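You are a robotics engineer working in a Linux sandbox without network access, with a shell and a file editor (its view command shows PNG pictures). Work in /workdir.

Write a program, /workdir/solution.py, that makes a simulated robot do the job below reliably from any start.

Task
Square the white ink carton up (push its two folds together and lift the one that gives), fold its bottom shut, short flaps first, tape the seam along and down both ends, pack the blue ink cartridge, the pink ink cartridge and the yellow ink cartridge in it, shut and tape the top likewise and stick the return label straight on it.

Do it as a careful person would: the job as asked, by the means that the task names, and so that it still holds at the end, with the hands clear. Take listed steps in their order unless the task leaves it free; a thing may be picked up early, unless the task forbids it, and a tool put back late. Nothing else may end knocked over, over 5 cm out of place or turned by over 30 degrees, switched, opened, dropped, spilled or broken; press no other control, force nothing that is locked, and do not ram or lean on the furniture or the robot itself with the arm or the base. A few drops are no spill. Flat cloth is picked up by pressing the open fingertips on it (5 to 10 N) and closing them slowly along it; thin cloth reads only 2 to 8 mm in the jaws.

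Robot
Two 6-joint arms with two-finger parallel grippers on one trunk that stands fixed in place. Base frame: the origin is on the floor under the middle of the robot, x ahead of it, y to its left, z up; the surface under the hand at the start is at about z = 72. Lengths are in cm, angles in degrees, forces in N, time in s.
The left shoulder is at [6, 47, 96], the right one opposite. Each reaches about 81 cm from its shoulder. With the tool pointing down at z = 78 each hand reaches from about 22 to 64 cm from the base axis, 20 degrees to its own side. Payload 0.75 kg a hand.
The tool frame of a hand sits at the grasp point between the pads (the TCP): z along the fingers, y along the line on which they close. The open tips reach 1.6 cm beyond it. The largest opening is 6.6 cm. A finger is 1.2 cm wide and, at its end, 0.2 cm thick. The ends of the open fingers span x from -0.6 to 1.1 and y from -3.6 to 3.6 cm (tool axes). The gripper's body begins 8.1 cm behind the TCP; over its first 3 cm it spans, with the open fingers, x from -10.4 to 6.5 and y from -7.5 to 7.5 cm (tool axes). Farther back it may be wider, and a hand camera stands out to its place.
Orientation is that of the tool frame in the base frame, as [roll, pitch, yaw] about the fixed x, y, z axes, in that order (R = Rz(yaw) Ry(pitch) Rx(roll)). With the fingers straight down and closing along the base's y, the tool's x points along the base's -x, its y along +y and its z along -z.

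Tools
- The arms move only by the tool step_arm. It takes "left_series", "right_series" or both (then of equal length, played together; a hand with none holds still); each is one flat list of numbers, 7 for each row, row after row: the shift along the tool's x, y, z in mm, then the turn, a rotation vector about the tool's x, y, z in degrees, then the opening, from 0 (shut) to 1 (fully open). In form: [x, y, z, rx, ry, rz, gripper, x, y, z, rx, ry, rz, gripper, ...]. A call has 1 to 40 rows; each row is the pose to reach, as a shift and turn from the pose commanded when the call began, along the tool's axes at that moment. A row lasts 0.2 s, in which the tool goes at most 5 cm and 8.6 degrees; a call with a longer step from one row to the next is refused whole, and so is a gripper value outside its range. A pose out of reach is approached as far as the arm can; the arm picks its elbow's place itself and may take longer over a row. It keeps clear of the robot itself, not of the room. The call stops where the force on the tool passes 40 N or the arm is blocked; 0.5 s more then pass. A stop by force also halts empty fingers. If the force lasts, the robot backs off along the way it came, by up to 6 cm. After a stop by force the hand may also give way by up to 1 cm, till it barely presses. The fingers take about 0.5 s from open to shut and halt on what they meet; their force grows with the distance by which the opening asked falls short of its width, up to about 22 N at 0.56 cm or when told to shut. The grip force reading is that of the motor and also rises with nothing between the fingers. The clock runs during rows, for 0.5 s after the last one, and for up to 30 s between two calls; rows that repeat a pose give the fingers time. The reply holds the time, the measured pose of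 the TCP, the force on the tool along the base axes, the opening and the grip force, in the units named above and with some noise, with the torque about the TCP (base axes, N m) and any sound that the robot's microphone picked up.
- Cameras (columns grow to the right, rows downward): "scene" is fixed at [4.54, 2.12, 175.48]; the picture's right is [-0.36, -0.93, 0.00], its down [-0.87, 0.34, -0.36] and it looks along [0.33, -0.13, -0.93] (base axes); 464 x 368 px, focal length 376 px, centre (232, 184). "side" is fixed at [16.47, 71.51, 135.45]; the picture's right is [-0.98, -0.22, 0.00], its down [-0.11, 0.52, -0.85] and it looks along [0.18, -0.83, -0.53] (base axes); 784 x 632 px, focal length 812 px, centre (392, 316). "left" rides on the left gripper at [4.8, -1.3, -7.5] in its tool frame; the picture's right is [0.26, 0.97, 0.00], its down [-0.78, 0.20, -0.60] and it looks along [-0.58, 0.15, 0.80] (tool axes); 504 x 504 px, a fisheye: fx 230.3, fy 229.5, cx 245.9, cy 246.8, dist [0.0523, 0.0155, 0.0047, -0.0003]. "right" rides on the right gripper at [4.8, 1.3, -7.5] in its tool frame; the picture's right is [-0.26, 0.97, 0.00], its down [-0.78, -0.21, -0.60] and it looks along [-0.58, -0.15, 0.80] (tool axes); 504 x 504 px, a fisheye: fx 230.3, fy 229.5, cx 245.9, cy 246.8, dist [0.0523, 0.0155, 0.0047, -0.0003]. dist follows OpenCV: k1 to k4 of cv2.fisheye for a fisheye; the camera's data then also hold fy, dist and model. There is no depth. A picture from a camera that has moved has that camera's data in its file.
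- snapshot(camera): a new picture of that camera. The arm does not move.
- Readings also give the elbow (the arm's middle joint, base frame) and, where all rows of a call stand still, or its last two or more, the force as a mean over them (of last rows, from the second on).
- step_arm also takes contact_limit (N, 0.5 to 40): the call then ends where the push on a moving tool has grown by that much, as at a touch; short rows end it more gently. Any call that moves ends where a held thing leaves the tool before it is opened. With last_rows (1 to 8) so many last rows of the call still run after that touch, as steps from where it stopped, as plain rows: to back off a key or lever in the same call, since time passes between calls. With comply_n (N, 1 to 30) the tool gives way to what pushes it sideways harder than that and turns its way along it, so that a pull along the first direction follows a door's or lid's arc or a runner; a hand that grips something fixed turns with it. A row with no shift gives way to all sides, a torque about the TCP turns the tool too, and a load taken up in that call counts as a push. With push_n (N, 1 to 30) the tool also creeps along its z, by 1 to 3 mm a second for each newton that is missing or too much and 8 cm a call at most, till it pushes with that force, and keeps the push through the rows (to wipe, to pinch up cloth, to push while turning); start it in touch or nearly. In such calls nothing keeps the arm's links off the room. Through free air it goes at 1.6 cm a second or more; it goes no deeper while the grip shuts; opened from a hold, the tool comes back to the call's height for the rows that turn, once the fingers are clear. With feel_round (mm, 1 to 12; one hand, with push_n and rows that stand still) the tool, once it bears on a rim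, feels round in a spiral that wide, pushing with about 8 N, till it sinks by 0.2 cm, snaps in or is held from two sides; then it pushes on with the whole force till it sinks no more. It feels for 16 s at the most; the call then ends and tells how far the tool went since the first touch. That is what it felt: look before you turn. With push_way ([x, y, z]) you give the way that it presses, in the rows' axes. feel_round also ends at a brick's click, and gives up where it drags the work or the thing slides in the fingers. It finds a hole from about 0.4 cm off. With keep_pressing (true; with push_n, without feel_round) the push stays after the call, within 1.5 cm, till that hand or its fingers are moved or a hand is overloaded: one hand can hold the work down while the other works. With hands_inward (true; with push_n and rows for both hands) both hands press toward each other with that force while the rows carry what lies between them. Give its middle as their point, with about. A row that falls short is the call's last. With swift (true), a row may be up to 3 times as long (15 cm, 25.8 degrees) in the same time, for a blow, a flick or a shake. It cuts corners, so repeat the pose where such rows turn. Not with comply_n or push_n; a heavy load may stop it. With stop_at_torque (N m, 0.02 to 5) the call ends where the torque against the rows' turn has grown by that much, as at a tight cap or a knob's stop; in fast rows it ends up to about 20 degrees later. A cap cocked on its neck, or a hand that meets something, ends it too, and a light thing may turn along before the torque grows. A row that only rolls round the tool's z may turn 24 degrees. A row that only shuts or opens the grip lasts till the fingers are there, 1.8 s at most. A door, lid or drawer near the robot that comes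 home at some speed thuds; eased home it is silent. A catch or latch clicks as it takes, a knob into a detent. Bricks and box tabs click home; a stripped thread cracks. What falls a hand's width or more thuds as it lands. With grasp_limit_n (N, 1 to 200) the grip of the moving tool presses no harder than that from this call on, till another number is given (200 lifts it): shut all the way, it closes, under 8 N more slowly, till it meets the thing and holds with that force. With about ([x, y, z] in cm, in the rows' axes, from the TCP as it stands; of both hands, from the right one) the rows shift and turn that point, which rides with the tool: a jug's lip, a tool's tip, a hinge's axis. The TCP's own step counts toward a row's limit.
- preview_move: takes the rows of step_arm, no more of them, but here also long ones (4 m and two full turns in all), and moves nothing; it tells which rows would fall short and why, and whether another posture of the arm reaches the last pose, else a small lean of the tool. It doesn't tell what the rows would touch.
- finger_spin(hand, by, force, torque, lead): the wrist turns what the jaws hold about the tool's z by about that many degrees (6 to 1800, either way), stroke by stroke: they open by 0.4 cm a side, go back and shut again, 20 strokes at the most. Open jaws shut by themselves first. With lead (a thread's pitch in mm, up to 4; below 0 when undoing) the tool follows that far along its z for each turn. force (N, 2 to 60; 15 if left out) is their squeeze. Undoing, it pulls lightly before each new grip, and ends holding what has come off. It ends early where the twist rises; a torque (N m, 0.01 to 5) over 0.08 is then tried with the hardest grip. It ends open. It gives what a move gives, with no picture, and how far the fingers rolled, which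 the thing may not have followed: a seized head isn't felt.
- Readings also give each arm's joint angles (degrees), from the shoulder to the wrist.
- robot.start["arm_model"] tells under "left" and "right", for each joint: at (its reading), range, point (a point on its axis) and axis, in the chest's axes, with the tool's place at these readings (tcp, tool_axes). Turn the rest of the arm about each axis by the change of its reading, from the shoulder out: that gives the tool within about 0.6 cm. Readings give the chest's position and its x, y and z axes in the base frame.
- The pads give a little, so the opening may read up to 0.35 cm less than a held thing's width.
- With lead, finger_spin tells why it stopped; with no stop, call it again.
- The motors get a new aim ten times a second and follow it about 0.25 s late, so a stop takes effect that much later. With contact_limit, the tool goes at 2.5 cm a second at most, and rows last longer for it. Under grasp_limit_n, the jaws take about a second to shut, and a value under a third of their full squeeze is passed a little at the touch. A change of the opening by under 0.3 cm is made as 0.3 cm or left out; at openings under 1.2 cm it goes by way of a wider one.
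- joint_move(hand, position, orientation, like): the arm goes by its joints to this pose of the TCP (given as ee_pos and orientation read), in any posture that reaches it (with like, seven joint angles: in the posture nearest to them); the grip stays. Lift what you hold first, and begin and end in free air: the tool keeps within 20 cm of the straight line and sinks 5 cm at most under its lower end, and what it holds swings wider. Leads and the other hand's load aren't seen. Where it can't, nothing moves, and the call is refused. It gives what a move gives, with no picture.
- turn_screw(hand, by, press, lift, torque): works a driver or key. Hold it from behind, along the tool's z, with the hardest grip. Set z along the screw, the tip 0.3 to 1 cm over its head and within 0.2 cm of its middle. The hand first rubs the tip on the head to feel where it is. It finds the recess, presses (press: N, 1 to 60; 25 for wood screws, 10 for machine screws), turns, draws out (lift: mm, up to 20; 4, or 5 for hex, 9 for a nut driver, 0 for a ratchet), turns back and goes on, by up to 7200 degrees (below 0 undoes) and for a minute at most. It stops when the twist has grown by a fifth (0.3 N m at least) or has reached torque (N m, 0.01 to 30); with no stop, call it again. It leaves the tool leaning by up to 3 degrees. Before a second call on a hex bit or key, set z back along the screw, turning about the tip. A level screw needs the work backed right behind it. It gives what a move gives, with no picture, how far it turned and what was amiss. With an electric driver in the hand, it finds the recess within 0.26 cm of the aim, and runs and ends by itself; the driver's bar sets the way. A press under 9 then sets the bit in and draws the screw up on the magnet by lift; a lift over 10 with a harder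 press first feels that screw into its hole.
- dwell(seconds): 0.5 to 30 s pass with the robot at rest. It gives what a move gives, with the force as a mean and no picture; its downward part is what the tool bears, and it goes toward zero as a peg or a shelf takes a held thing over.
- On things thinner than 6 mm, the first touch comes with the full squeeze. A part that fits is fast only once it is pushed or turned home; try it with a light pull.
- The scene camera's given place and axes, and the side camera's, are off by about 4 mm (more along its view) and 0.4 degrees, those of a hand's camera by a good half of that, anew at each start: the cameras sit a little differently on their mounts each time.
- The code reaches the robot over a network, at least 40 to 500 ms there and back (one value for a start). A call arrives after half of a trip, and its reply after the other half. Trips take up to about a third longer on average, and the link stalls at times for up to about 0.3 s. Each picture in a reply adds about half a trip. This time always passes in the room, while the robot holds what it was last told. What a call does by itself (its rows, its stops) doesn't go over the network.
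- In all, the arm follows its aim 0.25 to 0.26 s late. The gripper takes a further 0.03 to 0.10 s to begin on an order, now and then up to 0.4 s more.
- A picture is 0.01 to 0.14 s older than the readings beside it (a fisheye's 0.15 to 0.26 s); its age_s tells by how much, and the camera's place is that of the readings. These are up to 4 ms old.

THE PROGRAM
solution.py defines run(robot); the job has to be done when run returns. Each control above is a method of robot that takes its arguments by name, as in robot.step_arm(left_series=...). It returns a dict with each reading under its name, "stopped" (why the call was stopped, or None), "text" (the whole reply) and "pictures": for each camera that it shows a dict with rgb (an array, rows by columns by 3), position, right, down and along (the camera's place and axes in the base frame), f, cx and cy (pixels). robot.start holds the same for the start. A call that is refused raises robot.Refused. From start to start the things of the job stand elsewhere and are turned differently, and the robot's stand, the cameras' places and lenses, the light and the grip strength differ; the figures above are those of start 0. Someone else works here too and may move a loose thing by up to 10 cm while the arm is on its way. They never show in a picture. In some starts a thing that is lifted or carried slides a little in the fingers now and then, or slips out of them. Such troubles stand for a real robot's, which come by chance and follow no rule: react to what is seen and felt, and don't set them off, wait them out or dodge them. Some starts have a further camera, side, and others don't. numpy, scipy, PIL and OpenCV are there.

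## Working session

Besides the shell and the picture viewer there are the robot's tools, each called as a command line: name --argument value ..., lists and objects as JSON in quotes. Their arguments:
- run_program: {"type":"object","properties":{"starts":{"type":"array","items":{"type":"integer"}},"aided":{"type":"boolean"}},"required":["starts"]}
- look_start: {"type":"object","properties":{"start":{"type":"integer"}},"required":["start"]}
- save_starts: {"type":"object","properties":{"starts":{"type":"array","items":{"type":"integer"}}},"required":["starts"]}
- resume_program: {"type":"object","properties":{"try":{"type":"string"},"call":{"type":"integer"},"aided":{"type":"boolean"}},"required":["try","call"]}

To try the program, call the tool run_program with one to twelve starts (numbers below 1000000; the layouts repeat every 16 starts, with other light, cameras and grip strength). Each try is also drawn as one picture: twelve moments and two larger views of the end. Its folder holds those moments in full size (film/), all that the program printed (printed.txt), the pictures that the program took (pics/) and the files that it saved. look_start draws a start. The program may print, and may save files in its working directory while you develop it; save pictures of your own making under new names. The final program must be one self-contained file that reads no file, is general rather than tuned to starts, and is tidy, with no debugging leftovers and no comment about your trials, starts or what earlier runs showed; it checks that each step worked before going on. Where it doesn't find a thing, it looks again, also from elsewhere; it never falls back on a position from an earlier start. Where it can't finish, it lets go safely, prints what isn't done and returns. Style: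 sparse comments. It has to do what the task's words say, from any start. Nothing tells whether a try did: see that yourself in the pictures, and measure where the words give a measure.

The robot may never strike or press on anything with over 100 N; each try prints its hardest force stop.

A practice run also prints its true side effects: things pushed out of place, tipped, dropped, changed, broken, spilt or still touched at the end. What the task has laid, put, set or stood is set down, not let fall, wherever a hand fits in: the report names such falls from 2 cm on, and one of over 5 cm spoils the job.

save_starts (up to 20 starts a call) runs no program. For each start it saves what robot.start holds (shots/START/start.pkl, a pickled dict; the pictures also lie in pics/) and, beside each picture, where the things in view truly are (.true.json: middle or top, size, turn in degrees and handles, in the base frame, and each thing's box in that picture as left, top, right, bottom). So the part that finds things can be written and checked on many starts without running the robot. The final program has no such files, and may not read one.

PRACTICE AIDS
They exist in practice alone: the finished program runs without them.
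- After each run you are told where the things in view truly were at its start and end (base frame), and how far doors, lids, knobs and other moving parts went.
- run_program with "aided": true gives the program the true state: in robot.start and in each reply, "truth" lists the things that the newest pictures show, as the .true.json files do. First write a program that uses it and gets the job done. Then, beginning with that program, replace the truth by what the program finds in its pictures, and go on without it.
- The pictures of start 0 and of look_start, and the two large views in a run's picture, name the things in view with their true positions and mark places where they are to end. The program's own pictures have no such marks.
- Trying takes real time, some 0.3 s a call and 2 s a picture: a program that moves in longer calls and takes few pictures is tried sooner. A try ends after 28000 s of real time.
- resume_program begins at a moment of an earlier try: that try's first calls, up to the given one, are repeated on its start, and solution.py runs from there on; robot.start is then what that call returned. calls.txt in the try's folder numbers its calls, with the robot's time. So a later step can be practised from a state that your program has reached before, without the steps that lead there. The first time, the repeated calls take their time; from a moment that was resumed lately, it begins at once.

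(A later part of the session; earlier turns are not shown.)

```bash
cd /workdir; sed -n 330,660p dev/job.py
```

```text
    fold(rig, carton, 'short', HANDS, 102)
    rig.wait(2)
    withdraw(rig, carton, 'short', ['left'])
    crease(rig, carton, 'left')
    rig.save('creased')
    fold(rig, carton, 'long', ['left'], 92)
    rig.go(left=rig.left.goal, push={'left': -8 * Z}, hold=1)
    trace(rig, 'pressed')
    rig.go(right=shifted(rig.right.goal, 10 * Z))
    trace(rig, 'unpinned')
    fold(rig, carton, 'long', ['right'], 95)
    rig.wait(6)
    withdraw(rig, carton, 'long', HANDS)
    carton.bend(long=60)
    trace(rig, 'shut', 'side scene')


def close(rig):
    carton = find(rig, rig.things['carton'])
    if min(carton.bent.values()) > 35:
        return True
    return steer(rig, carton) if astray(carton, 1 if carton.way == 'down' else 2) else shut(rig, carton)


def check_hold(rig, width):
    if abs(rig.right.opening - width) > 0.8:
        raise Again(f'the {rig.held} is not in the hand')


def pack(rig, carton, cartridge, slot):
    """Stands a cartridge across the carton, clear of the right short flap's swing."""
    arm = rig.right
    place = carton.frame @ pose([slot, 0, (0.35 if abs(slot) < 2.2 else 0.8) + CARTRIDGE[2] - RIM['up']])

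    def stages(side, tilt, lean, shift, turned):
        grip = tip_pose([0, shift, 0.6], toward(side, tilt))
        pick, put = cartridge.frame @ pose(R=rot(Y, lean)) @ grip, place @ pose(R=rot(Z, turned)) @ grip
        return {'right': [shifted(pick, 9 * Z), pick, shifted(put, 17 * Z), put]}

    option, _ = choose(rig, itertools.product((90, -90), range(-15, 21, 5), (0, -8, 8), (0, -1, 1), (0, 180)), stages,
                       rig.room('carton', cartridge.name, *packed(rig)) + carton.cover(), 0.65, spared=0, margin=1,
                       dislike=lambda side, tilt, lean, shift, turned: abs(tilt) / 100 + abs(lean) / 20 + abs(shift) / 5)
    over, pick, above, put = path = stages(*option)['right']
    approach(rig, cartridge, 0.8, 'right', right=path)
    rig.go(right=pick, speed=1.2)
    rig.jaws(right=0, options={'grasp_limit_n': 14})
    rig.held, arm.cargo = cartridge.name, apply(inverse(pick), box_points(cartridge.box(), 3))
    trace(rig, 'gripped')
    rig.go(right=over, speed=1.5)
    check_hold(rig, 2.9)
    rig.swing(right=[above, put])
    rig.go(right=shifted(put, 7 * Z), speed=2)
    rig.learn('right')
    check_hold(rig, 2.9)
    rig.go(right=put, speed=1)
    trace(rig, 'put', 'scene side')
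    rig.things[rig.held] = cartridge.at([*place[:2, 3], carton.yaw])
    rig.held, arm.cargo = None, NOTHING
    rig.jaws(right=0.56)
    rig.go(right=above, speed=2, options={'grasp_limit_n': 200})


def packed(rig):
    inside = lambda thing: (np.abs(apply(inverse(rig.things['carton'].frame), thing.frame[:3, 3])[:2]) < HALF).all()
    return [name for name in CARTRIDGES if inside(rig.things[name])]


def fill(rig):
    carton = find(rig, rig.things['carton'])
    left_out = [rig.things[name] for name in CARTRIDGES if name not in packed(rig)]
    upright = [kind for kind in ('long', 'short') if max(carton.bent[hand, kind] for hand in HANDS) > -20]
    if not left_out:
        return all([rig.things.pop(name) for name in CARTRIDGES])
    if astray(carton, 1 if len(upright) == 2 else 2.5):
        return steer(rig, carton)
    if upright:
        return splay(rig, carton, upright[0])
    cartridge = min(left_out, key=lambda thing: thing.numbers[0])
    return pack(rig, carton, cartridge if cartridge.view is carton.view else find(rig, cartridge), 6 - 4 * len(left_out))


GUN_GRIP = pose([-19, 3.3, -0.9], np.diag([1., -1, -1]))
GUN_BODY = span([-16.3, -1.2, -2.9], [1.2, 11.3, 2.9])


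def gun_path(rig, gun):
    """From lying to hanging: the head stays down while the handle, rising, tips in the jaws."""

    def stages(yaw, tilt):
        grip = gun.frame @ GUN_GRIP @ pose(R=rot(Y, -tilt) @ rot(Z, yaw))
        rise = lambda angle: shifted(grip, 19 * (sin(angle) * Z + (1 - cos(angle)) * gun.frame[:3, 0]))
        return {'right': [grip @ pose(-10 * Z), *map(rise, np.linspace(0, 42 - tilt, 3)), shifted(rise(42 - tilt), 9 * Z)]}

    option, _ = choose(rig, itertools.product(range(-10, 11, 2), (0, 10, 20, 30)), stages, rig.room('gun'), 0.7,
                       dislike=lambda yaw, tilt: abs(yaw) / 10 - tilt / 100)
    return stages(*option)['right']


def take_gun(rig, gun):
    arm, path = rig.right, gun_path(rig, gun)
    approach(rig, gun, 0.8, 'right', right=path)
    rig.go(right=path[1], speed=1.2)
    rig.jaws(right=0)
    rig.held, rig.home = 'gun', rig.home or gun
    arm.load, arm.load_at = 5, np.array([5, -1.5, 4])
    rig.go(right=path[2:], speed=1.2)
    check_hold(rig, 2.1)
    hold = see_held_gun(rig)
    print('hold', rig.fitted, arm.opening)
    arm.load_at, arm.cargo = apply(hold, [-12, 5, 0]), apply(hold, box_points(GUN_BODY, 3))


def return_gun(rig):
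    arm, path = rig.right, gun_path(rig, rig.home)[::-1]
    rig.swing(right=path)
    rig.go(right=path[1:-1], speed=1)
    rig.held, rig.things['gun'] = None, rig.home
    arm.load, arm.cargo, arm.point = 0, NOTHING, TIP
    rig.jaws(right=0.8)
    rig.go(right=path[-1], speed=2, hold=1)


class Seam:
    """Leads the gun's roller: x along the seam from the right end, z above the shut flaps."""

    def __init__(self, rig, carton):
        self.rig, self.frame = rig, shifted(carton.frame, 0.52 * Z)
        self.lead, self.fix, self.cant = np.zeros(3), np.zeros(3), 0.5
        self.hold = see_held_gun(rig)
        rig.right.point = self.hold[:3, 3]

    def pose(self, x, z, lean):
        gun = pose(self.lead + [x, 0, z], rot(Y, lean) @ rot(X, self.cant) @ np.column_stack([-Z, -X, Y]))
        return self.frame @ gun @ inverse(self.hold)

    def sight(self):
        check_hold(self.rig, 2.1)
        hold = see_held_gun(self.rig)
        self.fix = see_roller(self.rig, hold)
        self.hold = hold @ pose(self.fix)

    def roll(self, *way, push=(0, 0), within=0.8):
        """Goes some way and makes up for what the roller then lacks; tells whether tape was heard to run."""
        x, z, lean = way[-1]
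        free = np.array([abs(push[0]) <= abs(push[1]), 1, abs(push[1]) <= abs(push[0])])
        for _ in range(3):
            self.rig.go(right=[self.pose(*place) for place in way], push={'right': self.frame[:3, :3] @ [push[0], 0, push[1]]}, speed=0.6, hold=2)
            check_hold(self.rig, 2.1)
            gun = inverse(self.frame) @ self.rig.right.at @ see_held_gun(self.rig) @ pose(self.fix)
            lack = ([x, 0, z] - gun[:3, 3]) * free
            self.cant -= max(0, math.degrees(math.asin(gun[1, 0])) - 2.5)
            self.lead = np.clip(self.lead + 0.8 * lack, -2.5, 2.5)
            seam_report(self, (x, z, lean), push, gun)
            if np.linalg.norm(lack) < within and abs(lack[1]) < 0.55:
                break
            way = way[-1:]
        return self.rig.heard('rip') > 0

    def press(self, x, z, lean):
        """Presses on an end wall till the tape takes; gives that force."""
        self.rig.heard('rip')
        for force in range(6, 14, 2):
            if self.roll((x, z, lean), push=(-np.sign(x) * force, 0), within=1):
                break
        return force


def tape(rig, carton, gun):
    """The left hand holds the flaps down, first astride the seam and then beside it, while the right one runs the gun."""
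    top, end = shifted(carton.frame, 0.52 * Z), HALF[0] + CARD / 2 + ROLLER
    middle = lambda z: top @ tip_pose([5, 0, z], toward(180, 40))
    side = lambda z: top @ tip_pose([4, -5.6, z], toward(123, 40, -90))
    approach(rig, carton, 1, left=[middle(9), middle(0), side(0)])
    rig.go(left=middle(0.2), speed=1, hold=1)
    rig.go(left=middle(0.2), push={'left': -14 * Z}, hold=1)
    trace(rig, 'held', 'side scene')
    take_gun(rig, gun)
    rig.save('gun')
    seam = Seam(rig, carton)
    carton.bend(short=90, long=90)
    rig.swing(right=[seam.pose(*place) for place in ((-9, 7, -15), (-end, -4, -15), (0, ROLLER, 15), (end, 0, 54), (end, -5, 56))], speed=2.5)
    rig.go(right=seam.pose(-7, 3, -15), speed=1, hold=2)
    rig.learn('right')
    seam.sight()
    seam.roll((-end - 1.5, 3, -15), (-end - 1.2, -4, -15), within=0.5)
    force = seam.press(-end, -4, -15)
    seam.roll((-end, -0.8, -15), push=(force + 1, 2))
    seam.roll((-end - 0.4, -0.2, -15), (-end - 0.2, 2, -12))
    seam.roll((-10.6, 2, -8))
    force, silent = 8, 0
    for x in np.linspace(-10.6, 10.4, 9):
        silent = 0 if seam.roll((x, ROLLER, np.interp(x, [-10, 10], [-8, 28])), push=(2, -force), within=0.7 if x > 10 else 2) else silent + 1
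        force = min(12, force + 2 * (silent > 1))
        if -4 < x < -2:
            rig.go(left=middle(4), push={'left': 0 * Z}, hold=0)
            rig.go(left=[side(3), side(0.2)], grip={'left': 0}, ease=True, speed=1.5, hold=1)
            rig.go(left=side(0.2), push={'left': -14 * Z}, hold=1)
    seam.roll((10.8, 1.9, 32), (end + 0.6, 1, 56), within=1)
    seam.roll((end + 0.9, -1.9, 56), within=0.6)
    force = seam.press(end, -1.9, 56)
    seam.roll((end, -5.1, 56), push=(-force - 1, -2))
    trace(rig, 'leg', 'side scene')
    for lean in (42, 34, 26):
        seam.roll((end, -5.1, lean), push=(-6, 0), within=2)
        if rig.heard('snap'):
            break
    rig.go(right=[seam.pose(end + 3, -5, 40), seam.pose(end + 3.5, 6, 40)], push={'right': 0 * Z}, speed=1.5, hold=1)
    rig.go(left=side(9), push={'left': 0 * Z}, hold=1)
    trace(rig, 'taped', 'side scene')
    return_gun(rig)


def bare(carton, xs, ys):
    """How much of some places on the shut carton shows no tape."""
    places = apply(carton.frame, np.dstack(np.meshgrid(xs, ys, 0.52)))
    return carton.view.camera.sample(places, carton.view.pale).mean()


def seal(rig):
    carton = find(rig, rig.things['carton'])
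    print('  bare', bare(carton, np.linspace(-10, 10, 21), [-0.8, 0.8]))
    if carton.marks and bare(carton, np.linspace(-10, 10, 21), [-0.8, 0.8]) < 0.4:
        return True
    gun = rig.things['gun']
    return steer(rig, carton) if astray(carton) else tape(rig, carton, gun if gun.view is carton.view else find(rig, gun))


HANGING = 10.3


def stick(rig, carton, label):
    """Peels the label off by its free end, lands the other end first and lays it down from there."""
    place = carton.frame @ placed(0, -2.8, 0.52, 180)

    def picking(roll, dip):
        pinch = label.frame @ tip_pose([1.1 - LABEL[0], 0, 0], toward(0, 90 - dip, roll))
        raised = shifted(pinch, label.frame[:3, :3] @ [-3, 0, 9])
        return {'left': [shifted(pinch, -5 * label.frame[:3, 0]), pinch, pinch @ pose(-2 * Z), raised, shifted(raised, 7 * Z),
                         laying(roll, 38, 7), laying(roll, 7)]}

    def laying(roll, angle, above=0.):
        return place @ tip_pose([LABEL[0] - HANGING * cos(angle), 0, HANGING * sin(angle) + above], toward(0, 65, roll))

    (roll, dip), _ = choose(rig, itertools.product((90, -90), (15, 20, 25, 30)), picking, rig.room('label', 'carton'), 0.4,
                            dislike=lambda roll, dip: abs(dip - 22) / 50)
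    path = picking(roll, dip)['left']
    approach(rig, label, 0.45, left=path)
    rig.go(left=path[1], speed=1, hold=1)
    rig.jaws(left=0)
    trace(rig, 'pinched', 'side scene')
    rig.go(left=path[2:5], speed=1, hold=0)
    rig.go(left=path[5], speed=2, hold=0)
    rig.go(left=laying(roll, 38, 2), speed=1)
    rig.learn('left')
    trace(rig, 'over', 'side scene')
    rig.go(left=[laying(roll, 38, -0.6), *[laying(roll, angle) for angle in (28, 20, 12)]], speed=0.5, hold=1)
    trace(rig, 'laid', 'side scene')

    def pressing(tilt, turn):
        return {'right': [place @ tip_pose([x, 0, z], toward(180, tilt, turn)) for x, z in ((5, 6), (5, 0), (-5, 0))]}

    option, _ = choose(rig, itertools.product((10, 20, 30, 40), (0, 180)), pressing, rig.room('carton'), 0.6)
    over = lambda x, z: place @ tip_pose([x, 0, z], toward(180, *option))

    def dab(x):
        rig.go(right=[over(x, 1.2), over(x, 0)], push={'right': 0 * Z}, speed=0.8, hold=0)
        rig.go(right=over(x, 0), push={'right': -6 * Z}, hold=1)

    rig.swing(right=pressing(*option)['right'], grip={'right': 0.65})
    rig.learn('right')
    for x in (5, 3.5, 2, 0.5):
        dab(x)
        if x > 1:
            rig.go(right=over(x, 1.2), push={'right': 0 * Z}, hold=0)
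    rig.go(left=laying(roll, 7), speed=0.6, hold=0)
    rig.jaws(left=0.25)
    rig.go(left=shifted(laying(roll, 7), place[:3, :3] @ [-3, 0, 0.8]), speed=0.5, hold=0)
    rig.go(left=shifted(laying(roll, 7), place[:3, :3] @ [-10, 0, 7]), speed=1.5, hold=0)
    trace(rig, 'let go', 'side scene')
    for x in (0.5, -1, -2.4, -3.8, -5.1):
        if x < 0:
            dab(x)
        rig.go(right=over(x, 1.2), push={'right': 0 * Z}, hold=0)
    rig.go(right=over(-5, 9), hold=0)
    trace(rig, 'labelled', 'side scene')


def label_it(rig):
    carton, label = find(rig, rig.things['carton']), rig.things['label']
    print('  bare', bare(carton, np.linspace(-4, 4, 9), [-1, 0]))
    if bare(carton, np.linspace(-4, 4, 9), [-1, 0]) > 0.7 and label.view is not carton.view:
        return True
    return steer(rig, carton) if astray(carton, 2) else stick(rig, carton, label if label.view is carton.view else find(rig, label))


def recover(rig):
    """Eases off, lets go of what is left between the fingers and rises."""
    for arm in rig.arms.values():
        arm.load, arm.cargo, arm.point = 0, NOTHING, TIP
    rig.go(**both(lambda hand: rig.arms[hand].aim), push=both(lambda hand: 0 * Z), grip={'right': 0.8} if rig.held else None, options={'grasp_limit_n': 200})
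    rig.held = None
    rig.go(**both(lambda hand: shifted(rig.arms[hand].goal, np.clip(100 - rig.arms[hand].tip[2], 0, 6) * Z)), hold=0)


def persist(rig, step, rounds):
    """Each round of a step begins with a look, and either finds the step done or takes it further."""
    for _ in range(rounds):
        try:
            if step(rig):
                return
        except Again as why:
            print(f'Again: {why}.')
            recover(rig)
        rig.save('round')
    raise Failed('it does not work out')


STEPS = [('find the things', survey, 1), ('square the carton up', square_up, 14), ('fold its bottom shut', close, 9), ('tape its bottom', seal, 7),
         ('turn it over', turn_over, 5), ('pack the cartridges', fill, 16), ('fold its top shut', close, 7), ('tape its top', seal, 7),
         ('stick the label on', label_it, 6)]
```

run_program --starts '[0,3,9]' --aided true

```text
start 0: the program ran to its end; ended at 661 s after 329 calls; force stops 0; side effects: none; picture: runs/070_start0/film.png
truly, at the start (base frame, cm): white ink carton middle [37.8, 0.0, 72.2], turned -90.0 degrees; blue ink cartridge middle [24.3, -34.0, 74.6], turned 3.0 degrees; white ink carton inside top [33.3, 0.0, 79.8], turned -90.0 degrees; pink ink cartridge middle [45.3, -34.6, 74.6], turned -123.0 degrees; yellow ink cartridge middle [35.0, -33.7, 74.6], turned 21.0 degrees; return label middle [45.3, 25.5, 79.5], turned -90.0 degrees; white ink carton left wall middle [37.8, 3.5, 72.8], turned to 2.0 degrees (shut 90.0, open 0.0); white ink carton left bottom flap middle [29.3, 3.5, 72.8], turned to 0.0 degrees (shut 90.0, open 0.0); white ink carton front bottom flap middle [28.9, 0.0, 72.2], turned to 0.0 degrees (shut 90.0, open 0.0); white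 ink carton left top flap middle [46.3, 3.5, 72.8], turned to 0.0 degrees (shut 90.0, open 0.0); blue tape gun middle [41.2, -47.3, 74.9], turned -2.0 degrees; white ink carton front top flap middle [46.7, 0.0, 72.2], turned to 0.0 degrees (shut 90.0, open 0.0); white ink carton right bottom flap middle [29.3, -18.5, 72.4], turned to -0.0 degrees (shut 90.0, open 0.0); white ink carton back wall middle [37.8, -15.0, 73.1], turned to 178.0 degrees (shut 90.0, open 0.0); white ink carton back bottom flap middle [28.9, -15.0, 73.1], turned to 0.0 degrees (shut 90.0, open 0.0); label feeder middle [47.9, 25.5, 75.7], turned -90.0 degrees
truly, at the end (base frame, cm): white ink carton middle [44.4, 6.1, 72.2], turned -79.0 degrees; blue ink cartridge middle [24.3, -34.0, 74.6], turned 3.0 degrees; white ink carton inside top [40.0, 5.3, 79.8], turned -79.0 degrees; pink ink cartridge middle [45.3, -34.6, 74.6], turned -123.0 degrees; yellow ink cartridge middle [35.0, -33.7, 74.6], turned 21.0 degrees; return label middle [45.3, 25.5, 79.5], turned -90.0 degrees; white ink carton right wall middle [47.7, -11.7, 74.9], turned to 20.9 degrees (shut 90.0, open 0.0); white ink carton back wall middle [46.9, -7.7, 77.9], turned to 159.1 degrees (shut 90.0, open 0.0); white ink carton left bottom flap middle [35.3, 8.5, 75.2], turned to 0.3 degrees (shut 90.0, open 0.0); white ink carton right bottom flap middle [39.3, -13.2, 74.9], turned to -0.2 degrees (shut 90.0, open 0.0); white ink carton back bottom flap middle [38.2, -9.3, 77.9], turned to -0.2 degrees (shut 90.0, open 0.0); white ink carton right top flap middle [56.0, -10.1, 74.9], turned to -0.2 degrees (shut 90.0, open 0.0); white ink carton back top flap middle [55.7, -6.0, 77.9], turned to 0.5 degrees (shut 90.0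, open 0.0); white ink carton left wall middle [43.6, 10.1, 75.2], turned to 20.9 degrees (shut 90.0, open 0.0); white ink carton front bottom flap middle [35.6, 4.5, 72.2], turned to 0.5 degrees (shut 90.0, open 0.0); label feeder middle [47.9, 25.5, 75.7], turned -90.0 degrees
truly, parts that move: white ink carton left wall turns from 90 (shut) to 0 (open) degrees: 2 at the start, 2 to 64.9 on the way, 20.9 at the end; white ink carton left bottom flap turns from 90 (shut) to 0 (open) degrees: 0 at the start, 0 to 0.4 on the way, 0.3 at the end; white ink carton front bottom flap turns from 90 (shut) to 0 (open) degrees: 0 at the start, 0 to 0.5 on the way, 0.5 at the end; white ink carton left top flap turns from 90 (shut) to 0 (open) degrees: 0 at the start, 0 to 0.4 on the way, 0.2 at the end; white ink carton front top flap turns from 90 (shut) to 0 (open) degrees: 0 at the start, 0 to 0.4 on the way, 0.4 at the end; white ink carton right bottom flap turns from 90 (shut) to 0 (open) degrees: -0 at the start, -0.3 to -0 on the way, -0.2 at the end; white ink carton back wall turns from 90 (shut) to 0 (open) degrees: 178 at the start, 115.2 to 178 on the way, 159.1 at the end; white ink carton back bottom flap turns from 90 (shut) to 0 (open) degrees: 0 at the start, -0.2 to 0.4 on the way, -0.2 at the end

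start 3: the program ran to its end; ended at 732 s after 312 calls; force stops 1, the hardest at 42 N; side effects: none; picture: runs/070_start3/film.png
truly, at the start (base frame, cm): white ink carton middle [47.5, 3.5, 72.2], turned -103.0 degrees; blue ink cartridge middle [29.3, -34.0, 74.6], turned 3.0 degrees; white ink carton inside top [43.1, 4.5, 79.8], turned -103.0 degrees; pink ink cartridge middle [36.0, -34.0, 74.6], turned -2.0 degrees; yellow ink cartridge middle [45.2, -32.6, 74.6], turned -74.0 degrees; return label middle [50.3, 25.5, 79.5], turned -90.0 degrees; white ink carton left bottom flap middle [40.0, 8.8, 72.8], turned to 0.0 degrees (shut 90.0, open 0.0); white ink carton front bottom flap middle [38.8, 5.4, 72.2], turned to 0.0 degrees (shut 90.0, open 0.0); white ink carton left wall middle [48.3, 6.9, 72.8], turned to 2.0 degrees (shut 90.0, open 0.0); white ink carton left top flap middle [56.5, 5.1, 72.8], turned to 0.0 degrees (shut 90.0, open 0.0); white ink carton front top flap middle [56.2, 1.5, 72.2], turned to 0.0 degrees (shut 90.0, open 0.0); white ink carton back bottom flap middle [35.6, -9.2, 73.1], turned to 0.0 degrees (shut 90.0, open 0.0); label feeder middle [52.9, 25.5, 75.7], turned -90.0 degrees; white ink carton back wall middle [44.2, -11.1, 73.1], turned to 178.0 degrees (shut 90.0, open 0.0); white ink carton right bottom flap middle [35.2, -12.7, 72.4], turned to -0.0 degrees (shut 90.0, open 0.0); blue tape gun middle [46.2, -47.3, 74.9], turned -2.0 degrees
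truly, at the end (base frame, cm): blue ink cartridge middle [29.3, -34.0, 74.6], turned 3.0 degrees; white ink carton inside top [39.6, 6.0, 79.8], turned -85.0 degrees; pink ink cartridge middle [36.0, -34.0, 74.6], turned -2.0 degrees; yellow ink cartridge middle [45.2, -32.6, 74.6], turned -74.0 degrees; return label middle [50.3, 25.5, 79.5], turned -90.0 degrees; white ink carton left wall middle [43.7, 9.9, 72.8], turned to 2.0 degrees (shut 90.0, open 0.0); white ink carton left bottom flap middle [35.3, 9.2, 72.8], turned to 0.4 degrees (shut 90.0, open 0.0); white ink carton front bottom flap middle [35.2, 5.6, 72.2], turned to 0.0 degrees (shut 90.0, open 0.0); label feeder middle [52.9, 25.5, 75.7], turned -90.0 degrees; white ink carton left top flap middle [52.2, 10.6, 72.8], turned to 0.4 degrees (shut 90.0, open 0.0); white ink carton back wall middle [45.3, -8.5, 73.1], turned to 178.0 degrees (shut 90.0, open 0.0); white ink carton back bottom flap middle [36.4, -9.3, 73.1], turned to 0.4 degrees (shut 90.0, open 0.0); white ink carton front top flap middle [52.9, 7.2, 72.2], turned to 0.0 degrees (shut 90.0, open 0.0); white ink carton back top flap middle [54.1, -7.8, 73.1], turned to 0.4 degrees (shut 90.0, open 0.0); blue tape gun middle [46.2, -47.3, 74.9], turned -2.0 degrees; carton leaflet middle [78.7, -7.5, 85.3], turned -90.0 degrees
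truly, parts that move: white ink carton left bottom flap turns from 90 (shut) to 0 (open) degrees: 0 at the start, 0 to 0.4 on the way, 0.4 at the end; white ink carton front bottom flap turns from 90 (shut) to 0 (open) degrees: 0 at the start, 0 to 0.1 on the way, 0 at the end; white ink carton left wall turns from 90 (shut) to 0 (open) degrees: 2 at the start, 2 to 2.1 on the way, 2 at the end; white ink carton left top flap turns from 90 (shut) to 0 (open) degrees: 0 at the start, 0 to 0.4 on the way, 0.4 at the end; white ink carton front top flap turns from 90 (shut) to 0 (open) degrees: 0 at the start, 0 to 0.1 on the way, 0 at the end; white ink carton back bottom flap turns from 90 (shut) to 0 (open) degrees: 0 at the start, 0 to 0.5 on the way, 0.4 at the end; white ink carton back wall turns from 90 (shut) to 0 (open) degrees: 178 at the start, 177.9 to 178 on the way, 178 at the end; white ink carton right bottom flap turns from 90 (shut) to 0 (open) degrees: -0 at the start, -0 to -0 on the way, -0 at the end

start 9: the program ran to its end; ended at 638 s after 328 calls; force stops 0; side effects: none; picture: runs/070_start9/film.png
truly, at the start (base frame, cm): white ink carton middle [46.0, 0.5, 72.2], turned -110.0 degrees; blue ink cartridge middle [36.4, -32.3, 74.6], turned 18.0 degrees; white ink carton inside top [41.8, 2.0, 79.8], turned -110.0 degrees; pink ink cartridge middle [63.5, -29.2, 74.6], turned -27.0 degrees; yellow ink cartridge middle [44.2, -31.6, 74.6], turned 2.0 degrees; return label middle [59.1, 26.6, 79.5], turned -58.0 degrees; white ink carton left bottom flap middle [39.2, 6.7, 72.8], turned to 0.0 degrees (shut 90.0, open 0.0); white ink carton front bottom flap middle [37.7, 3.5, 72.2], turned to 0.0 degrees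 (shut 90.0, open 0.0); white ink carton left wall middle [47.2, 3.8, 72.8], turned to 2.0 degrees (shut 90.0, open 0.0); white ink carton back wall middle [41.0, -13.6, 73.1], turned to 178.0 degrees (shut 90.0, open 0.0); white ink carton back top flap middle [49.3, -16.6, 73.1], turned to 0.0 degrees (shut 90.0, open 0.0); white ink carton back bottom flap middle [32.6, -10.6, 73.1], turned to 0.0 degrees (shut 90.0, open 0.0); white ink carton left top flap middle [55.2, 1.0, 72.8], turned to 0.0 degrees (shut 90.0, open 0.0); white ink carton front top flap middle [54.4, -2.5, 72.2], turned to 0.0 degrees (shut 90.0, open 0.0); blue tape gun middle [62.7, -45.0, 74.9], turned -3.0 degrees; label feeder middle [61.3, 28.0, 75.7], turned -58.0 degrees
truly, at the end (base frame, cm): blue ink cartridge middle [36.4, -32.3, 74.6], turned 18.0 degrees; white ink carton inside top [39.6, 4.4, 79.9], turned -79.0 degrees; pink ink cartridge middle [63.5, -29.2, 74.6], turned -27.0 degrees; yellow ink cartridge middle [44.3, -32.1, 74.6], turned 3.0 degrees; return label middle [59.1, 26.6, 79.5], turned -58.0 degrees; white ink carton left wall middle [43.3, 8.8, 72.8], turned to 2.0 degrees (shut 90.0, open 0.0); white ink carton left bottom flap middle [35.0, 7.1, 72.8], turned to 0.4 degrees (shut 90.0, open 0.0); white ink carton front bottom flap middle [35.3, 3.6, 72.2], turned to -0.1 degrees (shut 90.0, open 0.0); white ink carton left top flap middle [51.6, 10.4, 72.8], turned to 0.4 degrees (shut 90.0, open 0.0); white ink carton back wall middle [46.9, -9.4, 73.1], turned to 178.0 degrees (shut 90.0, open 0.0); white ink carton back bottom flap middle [38.2, -11.1, 73.1], turned to 0.5 degrees (shut 90.0, open 0.0); white ink carton front top flap middle [52.7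, 7.1, 72.2], turned to -0.0 degrees (shut 90.0, open 0.0); white ink carton back top flap middle [55.6, -7.6, 73.1], turned to 0.5 degrees (shut 90.0, open 0.0); label feeder middle [61.3, 28.0, 75.7], turned -58.0 degrees; blue tape gun middle [62.7, -45.0, 74.9], turned -3.0 degrees; carton leaflet middle [80.8, -5.1, 85.3], turned -93.0 degrees
truly, parts that move: white ink carton left bottom flap turns from 90 (shut) to 0 (open) degrees: 0 at the start, 0 to 0.5 on the way, 0.4 at the end; white ink carton front bottom flap turns from 90 (shut) to 0 (open) degrees: 0 at the start, -0.1 to 0.1 on the way, -0.1 at the end; white ink carton left wall turns from 90 (shut) to 0 (open) degrees: 2 at the start, 2 to 2.4 on the way, 2 at the end; white ink carton back wall turns from 90 (shut) to 0 (open) degrees: 178 at the start, 177.6 to 178 on the way, 178 at the end; white ink carton back top flap turns from 90 (shut) to 0 (open) degrees: 0 at the start, 0 to 0.5 on the way, 0.5 at the end; white ink carton back bottom flap turns from 90 (shut) to 0 (open) degrees: 0 at the start, -0.3 to 0.5 on the way, 0.5 at the end; white ink carton left top flap turns from 90 (shut) to 0 (open) degrees: 0 at the start, 0 to 0.4 on the way, 0.4 at the end; white ink carton front top flap turns from 90 (shut) to 0 (open) degrees: 0 at the start, -0.1 to 0 on the way, -0 at the end
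```

```bash
cd /workdir; cut -c1-230 runs/070_start0/out.txt | head -120
```

```text
#### 0 find the things
{'left': 772, 'right': 751} 0.01171394360966357 [ 0.13 -1.    0.22 -0.47  0.01 -0.04] 
 [[-0.24  0.29 -0.39  0.62 -0.41  2.1   0.13 -0.03 -0.37 -0.24 -0.16 -0.07]
 [ 0.08  0.12  0.07 -0.86 -0.02 -3.    0.07  0.46 -0.11  0.09 -0.44 -0.02]]
survey q0.87 leafle 64.3,-7.7,-0.3 | off -30.7,-7.7,-0.3 
survey q0.95 carton 37.9,-0.1,0.1,2.4 | off -7.1,-0.1,0.1 
survey q1.00 label 45.5,25.5,-0.5 err 0.2,-0.0,-0.5 | off -4.5,-4.5,-0.5 
survey q0.73 gun 55.3,-52.6,-1.0 err 0.2,0.2,1.0 | off -4.7,-12.6,-1.0 
survey q0.96 blue c 24.3,-34.2,182.5 err 0.0,-0.2,-0.5 | off -20.7,-9.2,182.5 
survey q0.79 pink c 45.4,-34.8,55.5 err 0.1,-0.2,-1.5 | off 0.4,-9.8,55.5 
survey q0.91 yellow 35.1,-34.0,19.4 err 0.1,-0.3,-1.6 | off -9.9,-9.0,19.4 
ck after 0 28 t 55 real 69
#### 1 square the carton up
find q0.95 carton 37.9,-0.1,0.1,2.4 | off 0.0,0.0,0.0 
  choose draw [300  14   0] 0.2
  choose draw [40  5  0] 0.2
confirm q0.94 carton 37.9,-0.1,0.1,2.4 err 0.1,-0.1,0.1,0.4 | off 0.0,0.0,0.0 scene
035drawn l 40.2,11.1,73.0 lag 0.2,0.7,-0.2 F -2,-2,6 | r 44.6,-18.5,73.2 lag -0.0,0.1,-0.1 F -6,-4,10 |  C=[42.0, 3.8, 72.2]/-81/0 LW=2
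ck round 38 t 82 real 95
find q0.95 carton 42.2,3.8,8.6,1.9 | off -0.3,-0.2,0.6 
  choose squeeze [ 10 -90] 2.2
  choose squeeze [ 0 90] 0.2
confirm q0.95 carton 42.2,3.8,8.8,1.9 err 0.2,-0.1,0.2,-0.1 | off -0.0,0.0,0.2 scene
044touch l 37.6,14.8,72.2 lag -0.1,-0.3,-0.0 F -2,2,3 | r 42.7,-19.2,73.2 lag -0.0,-0.1,0.0 F 2,1,-0 |  C=[42.1, 3.9, 72.2]/-81/0 LW=2
047pinched l 37.4,14.4,72.3 lag 0.2,0.1,-0.1 F -2,7,2 | r 42.6,-18.9,73.2 lag 0.1,-0.4,-0.0 F 1,-4,-0 |  C=[42.0, 4.1, 72.2]/-82/0 LW=2
049lifted l 37.5,14.5,72.2 lag 0.1,0.0,-0.1 F -2,10,1 | r 42.8,-18.4,78.1 lag -0.2,0.2,0.1 F 3,-9,1 |  LW=2
052squeezed l 37.6,14.5,72.3 lag -0.1,0.0,-0.1 F -2,17,1 | r 42.8,-18.4,78.2 lag -0.3,0.1,0.1 F 3,-19,0 |  LW=2
054squeezed l 37.6,14.5,72.2 lag -0.1,-0.0,-0.1 F -5,21,5 | r 42.8,-18.3,78.2 lag -0.2,0.1,0.1 F 6,-20,2 |  LW=2
056squeezed l 37.7,14.5,72.2 lag -0.1,0.0,-0.1 F -3,25,3 | r 42.7,-18.4,78.2 lag -0.2,0.1,0.1 F 6,-24,2 |  LW=2
058a40 l 38.0,14.9,72.2 lag -0.4,-0.3,-0.1 F 2,8,6 | r 42.2,-15.7,82.9 lag -0.0,-0.2,-0.3 F 1,-3,0 |  LW=2
060a80 l 37.9,14.7,72.2 lag -0.3,-0.1,-0.1 F -1,5,9 | r 41.4,-8.2,87.3 lag -0.5,0.4,-0.2 F 0,-5,3 |  LW=2
ck round 64 t 131 real 157
find q0.95 carton 42.5,5.0,8.8,2.0 | off 0.3,1.2,0.2 
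  choose squeeze [ 10 -90] 2.3
  choose squeeze [ 0 90] 0.2
confirm q0.95 carton 42.5,5.0,8.8,1.8 err 0.2,-0.0,0.2,-0.2 | off 0.0,0.0,0.0 scene
070touch l 37.9,15.8,72.2 lag -0.1,-0.1,-0.1 F -1,2,3 | r 43.1,-18.1,73.1 lag -0.1,-0.0,0.0 F -1,-0,-0 |  LW=2
073pinched l 37.8,15.4,72.3 lag 0.1,0.3,-0.1 F -2,7,2 | r 43.0,-17.9,73.2 lag 0.1,-0.3,-0.0 F -1,-8,-1 |  LW=2
075lifted l 37.8,15.5,72.2 lag 0.0,0.2,-0.1 F -2,9,0 | r 43.1,-17.3,78.3 lag -0.2,0.3,-0.0 F 2,-10,-0 |  LW=2
078squeezed l 37.9,15.6,72.2 lag -0.1,0.1,-0.1 F -4,22,2 | r 43.1,-17.2,78.3 lag -0.2,0.2,-0.1 F 6,-22,2 |  LW=2
080squeezed l 37.8,15.6,72.2 lag -0.0,0.1,-0.1 F -5,26,0 | r 43.1,-17.2,78.4 lag -0.3,0.1,-0.1 F 4,-27,2 |  LW=2
082squeezed l 37.8,15.6,72.2 lag 0.1,0.1,-0.1 F -7,29,-2 | r 43.3,-17.1,78.4 lag -0.4,0.1,-0.1 F 6,-30,2 |  LW=2
084a40 l 37.9,15.7,72.2 lag -0.1,-0.0,-0.1 F 2,2,-2 | r 42.4,-14.5,82.8 lag 0.1,-0.3,-0.3 F 1,-2,1 |  LW=2
086a80 l 38.0,15.6,72.2 lag -0.1,0.1,-0.1 F -1,2,6 | r 41.9,-7.0,87.5 lag -0.6,0.5,-0.4 F -3,-10,3 |  LW=2
ck round 90 t 181 real 225
find q0.95 carton 42.8,5.8,9.0,1.6 | off 0.3,0.8,0.2 
  choose squeeze [ 10 -90] 2.3
  choose squeeze [ 0 90] 0.2
confirm q0.95 carton 42.8,5.8,9.0,1.6 err 0.1,-0.1,-0.2,-0.4 | off 0.0,0.0,0.0 scene
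096touch l 38.0,16.8,72.2 lag 0.1,-0.3,-0.1 F -3,2,2 | r 43.3,-17.1,73.1 lag 0.1,-0.2,0.1 F 1,0,-0 |  LW=2
099pinched l 38.0,16.4,72.4 lag 0.1,0.1,-0.2 F -0,7,1 | r 43.1,-16.9,73.2 lag 0.3,-0.4,0.0 F 0,-7,-1 |  LW=2
101lifted l 38.1,16.5,72.3 lag 0.0,-0.0,-0.2 F -1,8,2 | r 43.3,-16.4,78.0 lag -0.0,0.2,0.3 F 7,-6,0 |  LW=2
104squeezed l 37.9,16.6,72.2 lag 0.2,-0.1,-0.1 F -6,24,1 | r 43.2,-16.3,78.0 lag 0.1,0.0,0.2 F 5,-25,2 |  LW=2
106squeezed l 37.8,16.6,72.2 lag 0.3,-0.1,-0.1 F -5,28,1 | r 43.2,-16.2,78.1 lag 0.1,-0.0,0.2 F 4,-28,3 |  LW=2
108squeezed l 37.8,16.5,72.2 lag 0.3,0.1,-0.1 F -5,32,-0 | r 43.4,-16.3,78.2 lag -0.1,0.1,0.1 F 7,-31,1 |  LW=2
110a40 l 38.3,16.7,72.2 lag -0.2,-0.2,-0.1 F -0,5,0 | r 42.7,-13.4,82.8 lag 0.2,-0.5,-0.2 F 2,-2,1 |  LW=2
112a80 l 38.0,16.5,72.2 lag 0.1,-0.0,-0.1 F -1,3,8 | r 42.0,-6.3,87.3 lag -0.3,0.6,-0.2 F 2,-6,4 |  LW=2
ck round 116 t 231 real 292
find q0.95 carton 43.1,6.9,8.7,2.4 | off 0.2,1.1,-0.3 
  choose draw [260   5 180] 0.4
  choose draw [40 14  0] 0.2
confirm q0.94 carton 43.1,6.9,8.7,1.9 err 0.1,-0.1,0.1,-0.1 | off -0.0,-0.1,0.0 scene
123drawn l 40.7,12.2,72.9 lag -0.3,-0.4,-0.1 F -1,2,4 | r 44.9,-18.5,73.3 lag -0.3,0.1,-0.2 F 2,2,6 |  LW=2
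ck round 126 t 256 real 318
find q0.95 carton 42.7,4.1,7.4,1.7 | off 0.2,0.1,-0.6 
  choose squeeze [ 10 -90] 2.4
  choose squeeze [ 0 90] 0.2
confirm q0.95 carton 42.7,4.1,7.4,1.8 err 0.2,-0.1,-0.1,-0.2 | off -0.0,-0.0,-0.0 scene
132touch l 38.1,14.9,72.3 lag 0.2,0.0,-0.1 F 1,-1,-1 | r 42.5,-19.2,73.0 lag 0.2,0.2,0.2 F -1,-0,-0 |  LW=2
135pinched l 37.8,14.8,72.2 lag 0.5,0.2,-0.1 F -2,6,1 | r 42.3,-18.6,73.1 lag 0.4,-0.4,0.1 F 0,-4,-1 |  LW=2
137lifted l 37.9,14.8,72.2 lag 0.4,0.1,-0.1 F -2,9,-1 | r 42.5,-18.1,78.0 lag 0.1,0.2,0.2 F 1,-9,-0 |  LW=2
140squeezed l 38.0,14.9,72.2 lag 0.3,0.1,-0.1 F -5,22,1 | r 42.5,-18.0,78.1 lag 0.1,0.1,0.2 F 4,-24,1 |  LW=2
142squeezed l 38.0,14.7,72.3 lag 0.3,0.2,-0.1 F -2,26,-2 | r 42.7,-18.2,78.2 lag -0.1,0.2,0.1 F 2,-28,2 |  LW=2
144squeezed l 37.9,14.7,72.3 lag 0.4,0.2,-0.1 F -5,29,-0 | r 42.8,-18.1,78.3 lag -0.3,0.2,0.0 F 8,-30,2 |  LW=2
146a40 l 38.2,15.2,72.2 lag 0.1,-0.3,-0.0 F 1,6,5 | r 42.3,-15.9,82.4 lag -0.1,0.2,0.1 F 0,-5,1 |  LW=2
148a80 l 38.1,15.1,72.2 lag 0.2,-0.1,-0.1 F 1,3,6 | r 42.8,-9.1,87.6 lag -1.6,1.7,-0.5 F 2,-15,8 |  LW=2
ck round 152 t 306 real 385
find q0.95 carton 43.0,5.5,7.3,2.0 | off 0.3,1.4,-0.0 
  choose squeeze [ 20 -90] 3.1 | l strain 2.0 q [ -42.   11.  123. -161.    6.  -29.]..[-36.  35. 128. -15.  24. 116.] spare 26.5
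  choose squeeze [ 0 90] 0.2
confirm q0.95 carton 43.1,5.5,7.3,1.5 err 0.2,-0.1,-0.2,-0.5 | off 0.0,-0.0,-0.1 scene
158touch l 38.8,16.4,72.4 lag -0.2,-0.0,-0.3 F -0,1,0 | r 43.2,-17.6,73.3 lag -0.2,0.0,-0.1 F 1,0,-0 |  C=[42.9, 5.6, 72.2]/-83/0 LW=2
161pinched l 38.7,16.1,72.5 lag -0.1,0.3,-0.3 F -1,6,1 | r 43.0,-17.3,73.3 lag -0.1,-0.3,-0.1 F 3,-5,-2 |  C=[42.8, 5.7, 72.2]/-83/0 LW=2
163lifted l 38.7,16.2,72.4 lag -0.1,0.2,-0.3 F -2,9,3 | r 43.1,-16.9,78.2 lag -0.3,0.4,0.1 F 3,-10,2 |  LW=2
166squeezed l 38.8,15.9,72.6 lag -0.2,0.5,-0.5 F -4,23,3 | r 42.9,-16.4,78.3 lag -0.1,-0.1,-0.1 F -1,-23,3 |  LW=23
168squeezed l 38.8,15.7,72.8 lag -0.2,0.7,-0.6 F -4,28,5 | r 42.8,-15.6,78.8 lag 0.0,-0.9,-0.6 F 0,-26,6 |  LW=29
170squeezed l 38.9,15.6,72.8 lag -0.3,0.8,-0.7 F -5,27,-1 | r 43.0,-15.2,79.6 lag -0.1,-1.3,-1.4 F 1,-27,10 |  LW=32
172a40 l 38.7,15.8,72.3 lag -0.1,0.5,-0.2 F 3,-2,0 | r 42.4,-13.7,82.7 lag 0.2,-0.5,-0.2 F 3,-1,-1 |  LW=33
174a80 l 38.8,16.5,72.3 lag -0.2,-0.1,-0.2 F -2,5,8 | r 42.5,-6.8,88.0 lag -1.0,0.8,-0.8 F -2,-12,6 |  C=[43.1, 6.4, 75.4]/-81/17 LW=42
ck round 178 t 357 real 452
find q0.95 carton 42.9,6.2,7.5,10.7 | off -0.1,0.6,0.1 
  choose draw [260   5 180] 0.4
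  choose draw [40 14  0] 0.2
confirm q0.94 carton 42.9,6.2,7.8,10.3 err 0.1,-0.1,0.8,-0.7 | off -0.0,0.0,0.3 scene
185drawn l 40.8,12.3,72.9 lag -0.4,-0.5,-0.1 F 1,2,6 | r 44.7,-18.1,73.3 lag -0.1,-0.4,-0.2 F 2,3,6 |  C=[42.6, 4.4, 72.2]/-83/0 LW=2
ck round 188 t 381 real 476
find q0.95 carton 42.7,4.3,7.5,2.8 | off 0.2,0.3,-0.5 
  choose squeeze [ 10 -90] 2.3
  choose squeeze [ 0 90] 0.2
confirm q0.95 carton 42.7,4.3,7.5,2.8 err 0.1,-0.1,0.0,-0.2 | off 0.0,0.0,0.0 scene
194touch l 38.5,14.8,72.3 lag -0.3,0.3,-0.1 F 1,0,-0 | r 42.4,-19.0,73.3 lag 0.3,0.1,-0.1 F 1,2,-1 |  LW=3
197pinched l 38.3,14.8,72.2 lag -0.1,0.3,-0.1 F -0,7,2 | r 42.3,-18.7,73.4 lag 0.4,-0.2,-0.2 F -0,-7,-1 |  LW=3
199lifted l 38.3,14.7,72.2 lag -0.1,0.3,-0.1 F -1,6,2 | r 42.3,-17.6,78.5 lag 0.3,-0.2,-0.2 F -0,-8,1 |  LW=23
202squeezed l 38.2,14.5,72.3 lag 0.1,0.6,-0.1 F -3,20,1 | r 42.1,-17.0,78.7 lag 0.5,-0.8,-0.4 F -1,-21,5 |  LW=28
204squeezed l 38.2,14.4,72.3 lag 0.0,0.6,-0.1 F -3,25,-1 | r 42.2,-16.9,78.9 lag 0.4,-0.9,-0.7 F 2,-23,8 |  LW=29
206squeezed l 38.2,14.4,72.3 lag 0.1,0.7,-0.2 F -3,27,-1 | r 42.2,-16.6,79.4 lag 0.3,-1.2,-1.1 F 0,-28,12 |  LW=31
208a40 l 38.0,14.5,72.2 lag 0.2,0.6,-0.1 F 0,0,3 | r 41.7,-15.1,82.6 lag 0.6,-0.4,-0.0 F 2,0,-1 |  LW=36
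210a80 l 38.2,14.8,72.2 lag 0.0,0.3,-0.1 F -2,1,5 | r 41.9,-8.3,88.0 lag -0.8,1.1,-0.9 F 4,-10,11 |  LW=42
ck round 214 t 432 real 540
find q0.95 carton 42.6,4.7,7.7,10.1 | off -0.1,0.4,0.2 
  choose squeeze [ 10 -90] 2.3
  choose squeeze [ 0 90] 0.2
confirm q0.95 carton 42.6,4.8,7.9,9.3 err 0.1,-0.1,0.5,-1.0 | off 0.0,0.1,0.2 scene
220touch l 38.4,15.4,72.4 lag -0.3,0.1,-0.2 F 1,2,0 | r 42.6,-18.4,73.1 lag 0.1,0.0,0.1 F 0,-1,0 |  LW=6
223pinched l 38.2,15.0,72.5 lag -0.1,0.5,-0.3 F -1,5,0 | r 42.4,-18.0,73.2 lag 0.3,-0.4,0.0 F 4,-4,-2 |  LW=6
225lifted l 38.1,15.0,72.4 lag -0.1,0.5,-0.3 F -1,6,0 | r 42.2,-16.8,78.3 lag 0.3,-0.6,0.0 F 3,-4,0 |  LW=26
228squeezed l 38.0,15.0,72.4 lag 0.1,0.5,-0.2 F -2,16,-1 | r 42.1,-16.6,78.6 lag 0.4,-0.8,-0.3 F 4,-16,4 |  LW=27
230squeezed l 38.0,14.9,72.4 lag 0.1,0.6,-0.3 F -3,21,-2 | r 42.3,-16.3,79.2 lag 0.3,-1.1,-0.9 F 4,-20,8 |  LW=30
232squeezed l 38.0,14.8,72.5 lag 0.1,0.7,-0.3 F -4,28,-2 | r 42.3,-16.1,79.5 lag 0.2,-1.3,-1.3 F 1,-28,13 |  LW=32
234a40 l 38.0,15.1,72.2 lag 0.1,0.4,-0.1 F 2,-1,2 | r 41.7,-14.5,82.5 lag 0.5,-0.5,0.1 F 4,1,0 |  LW=36
```

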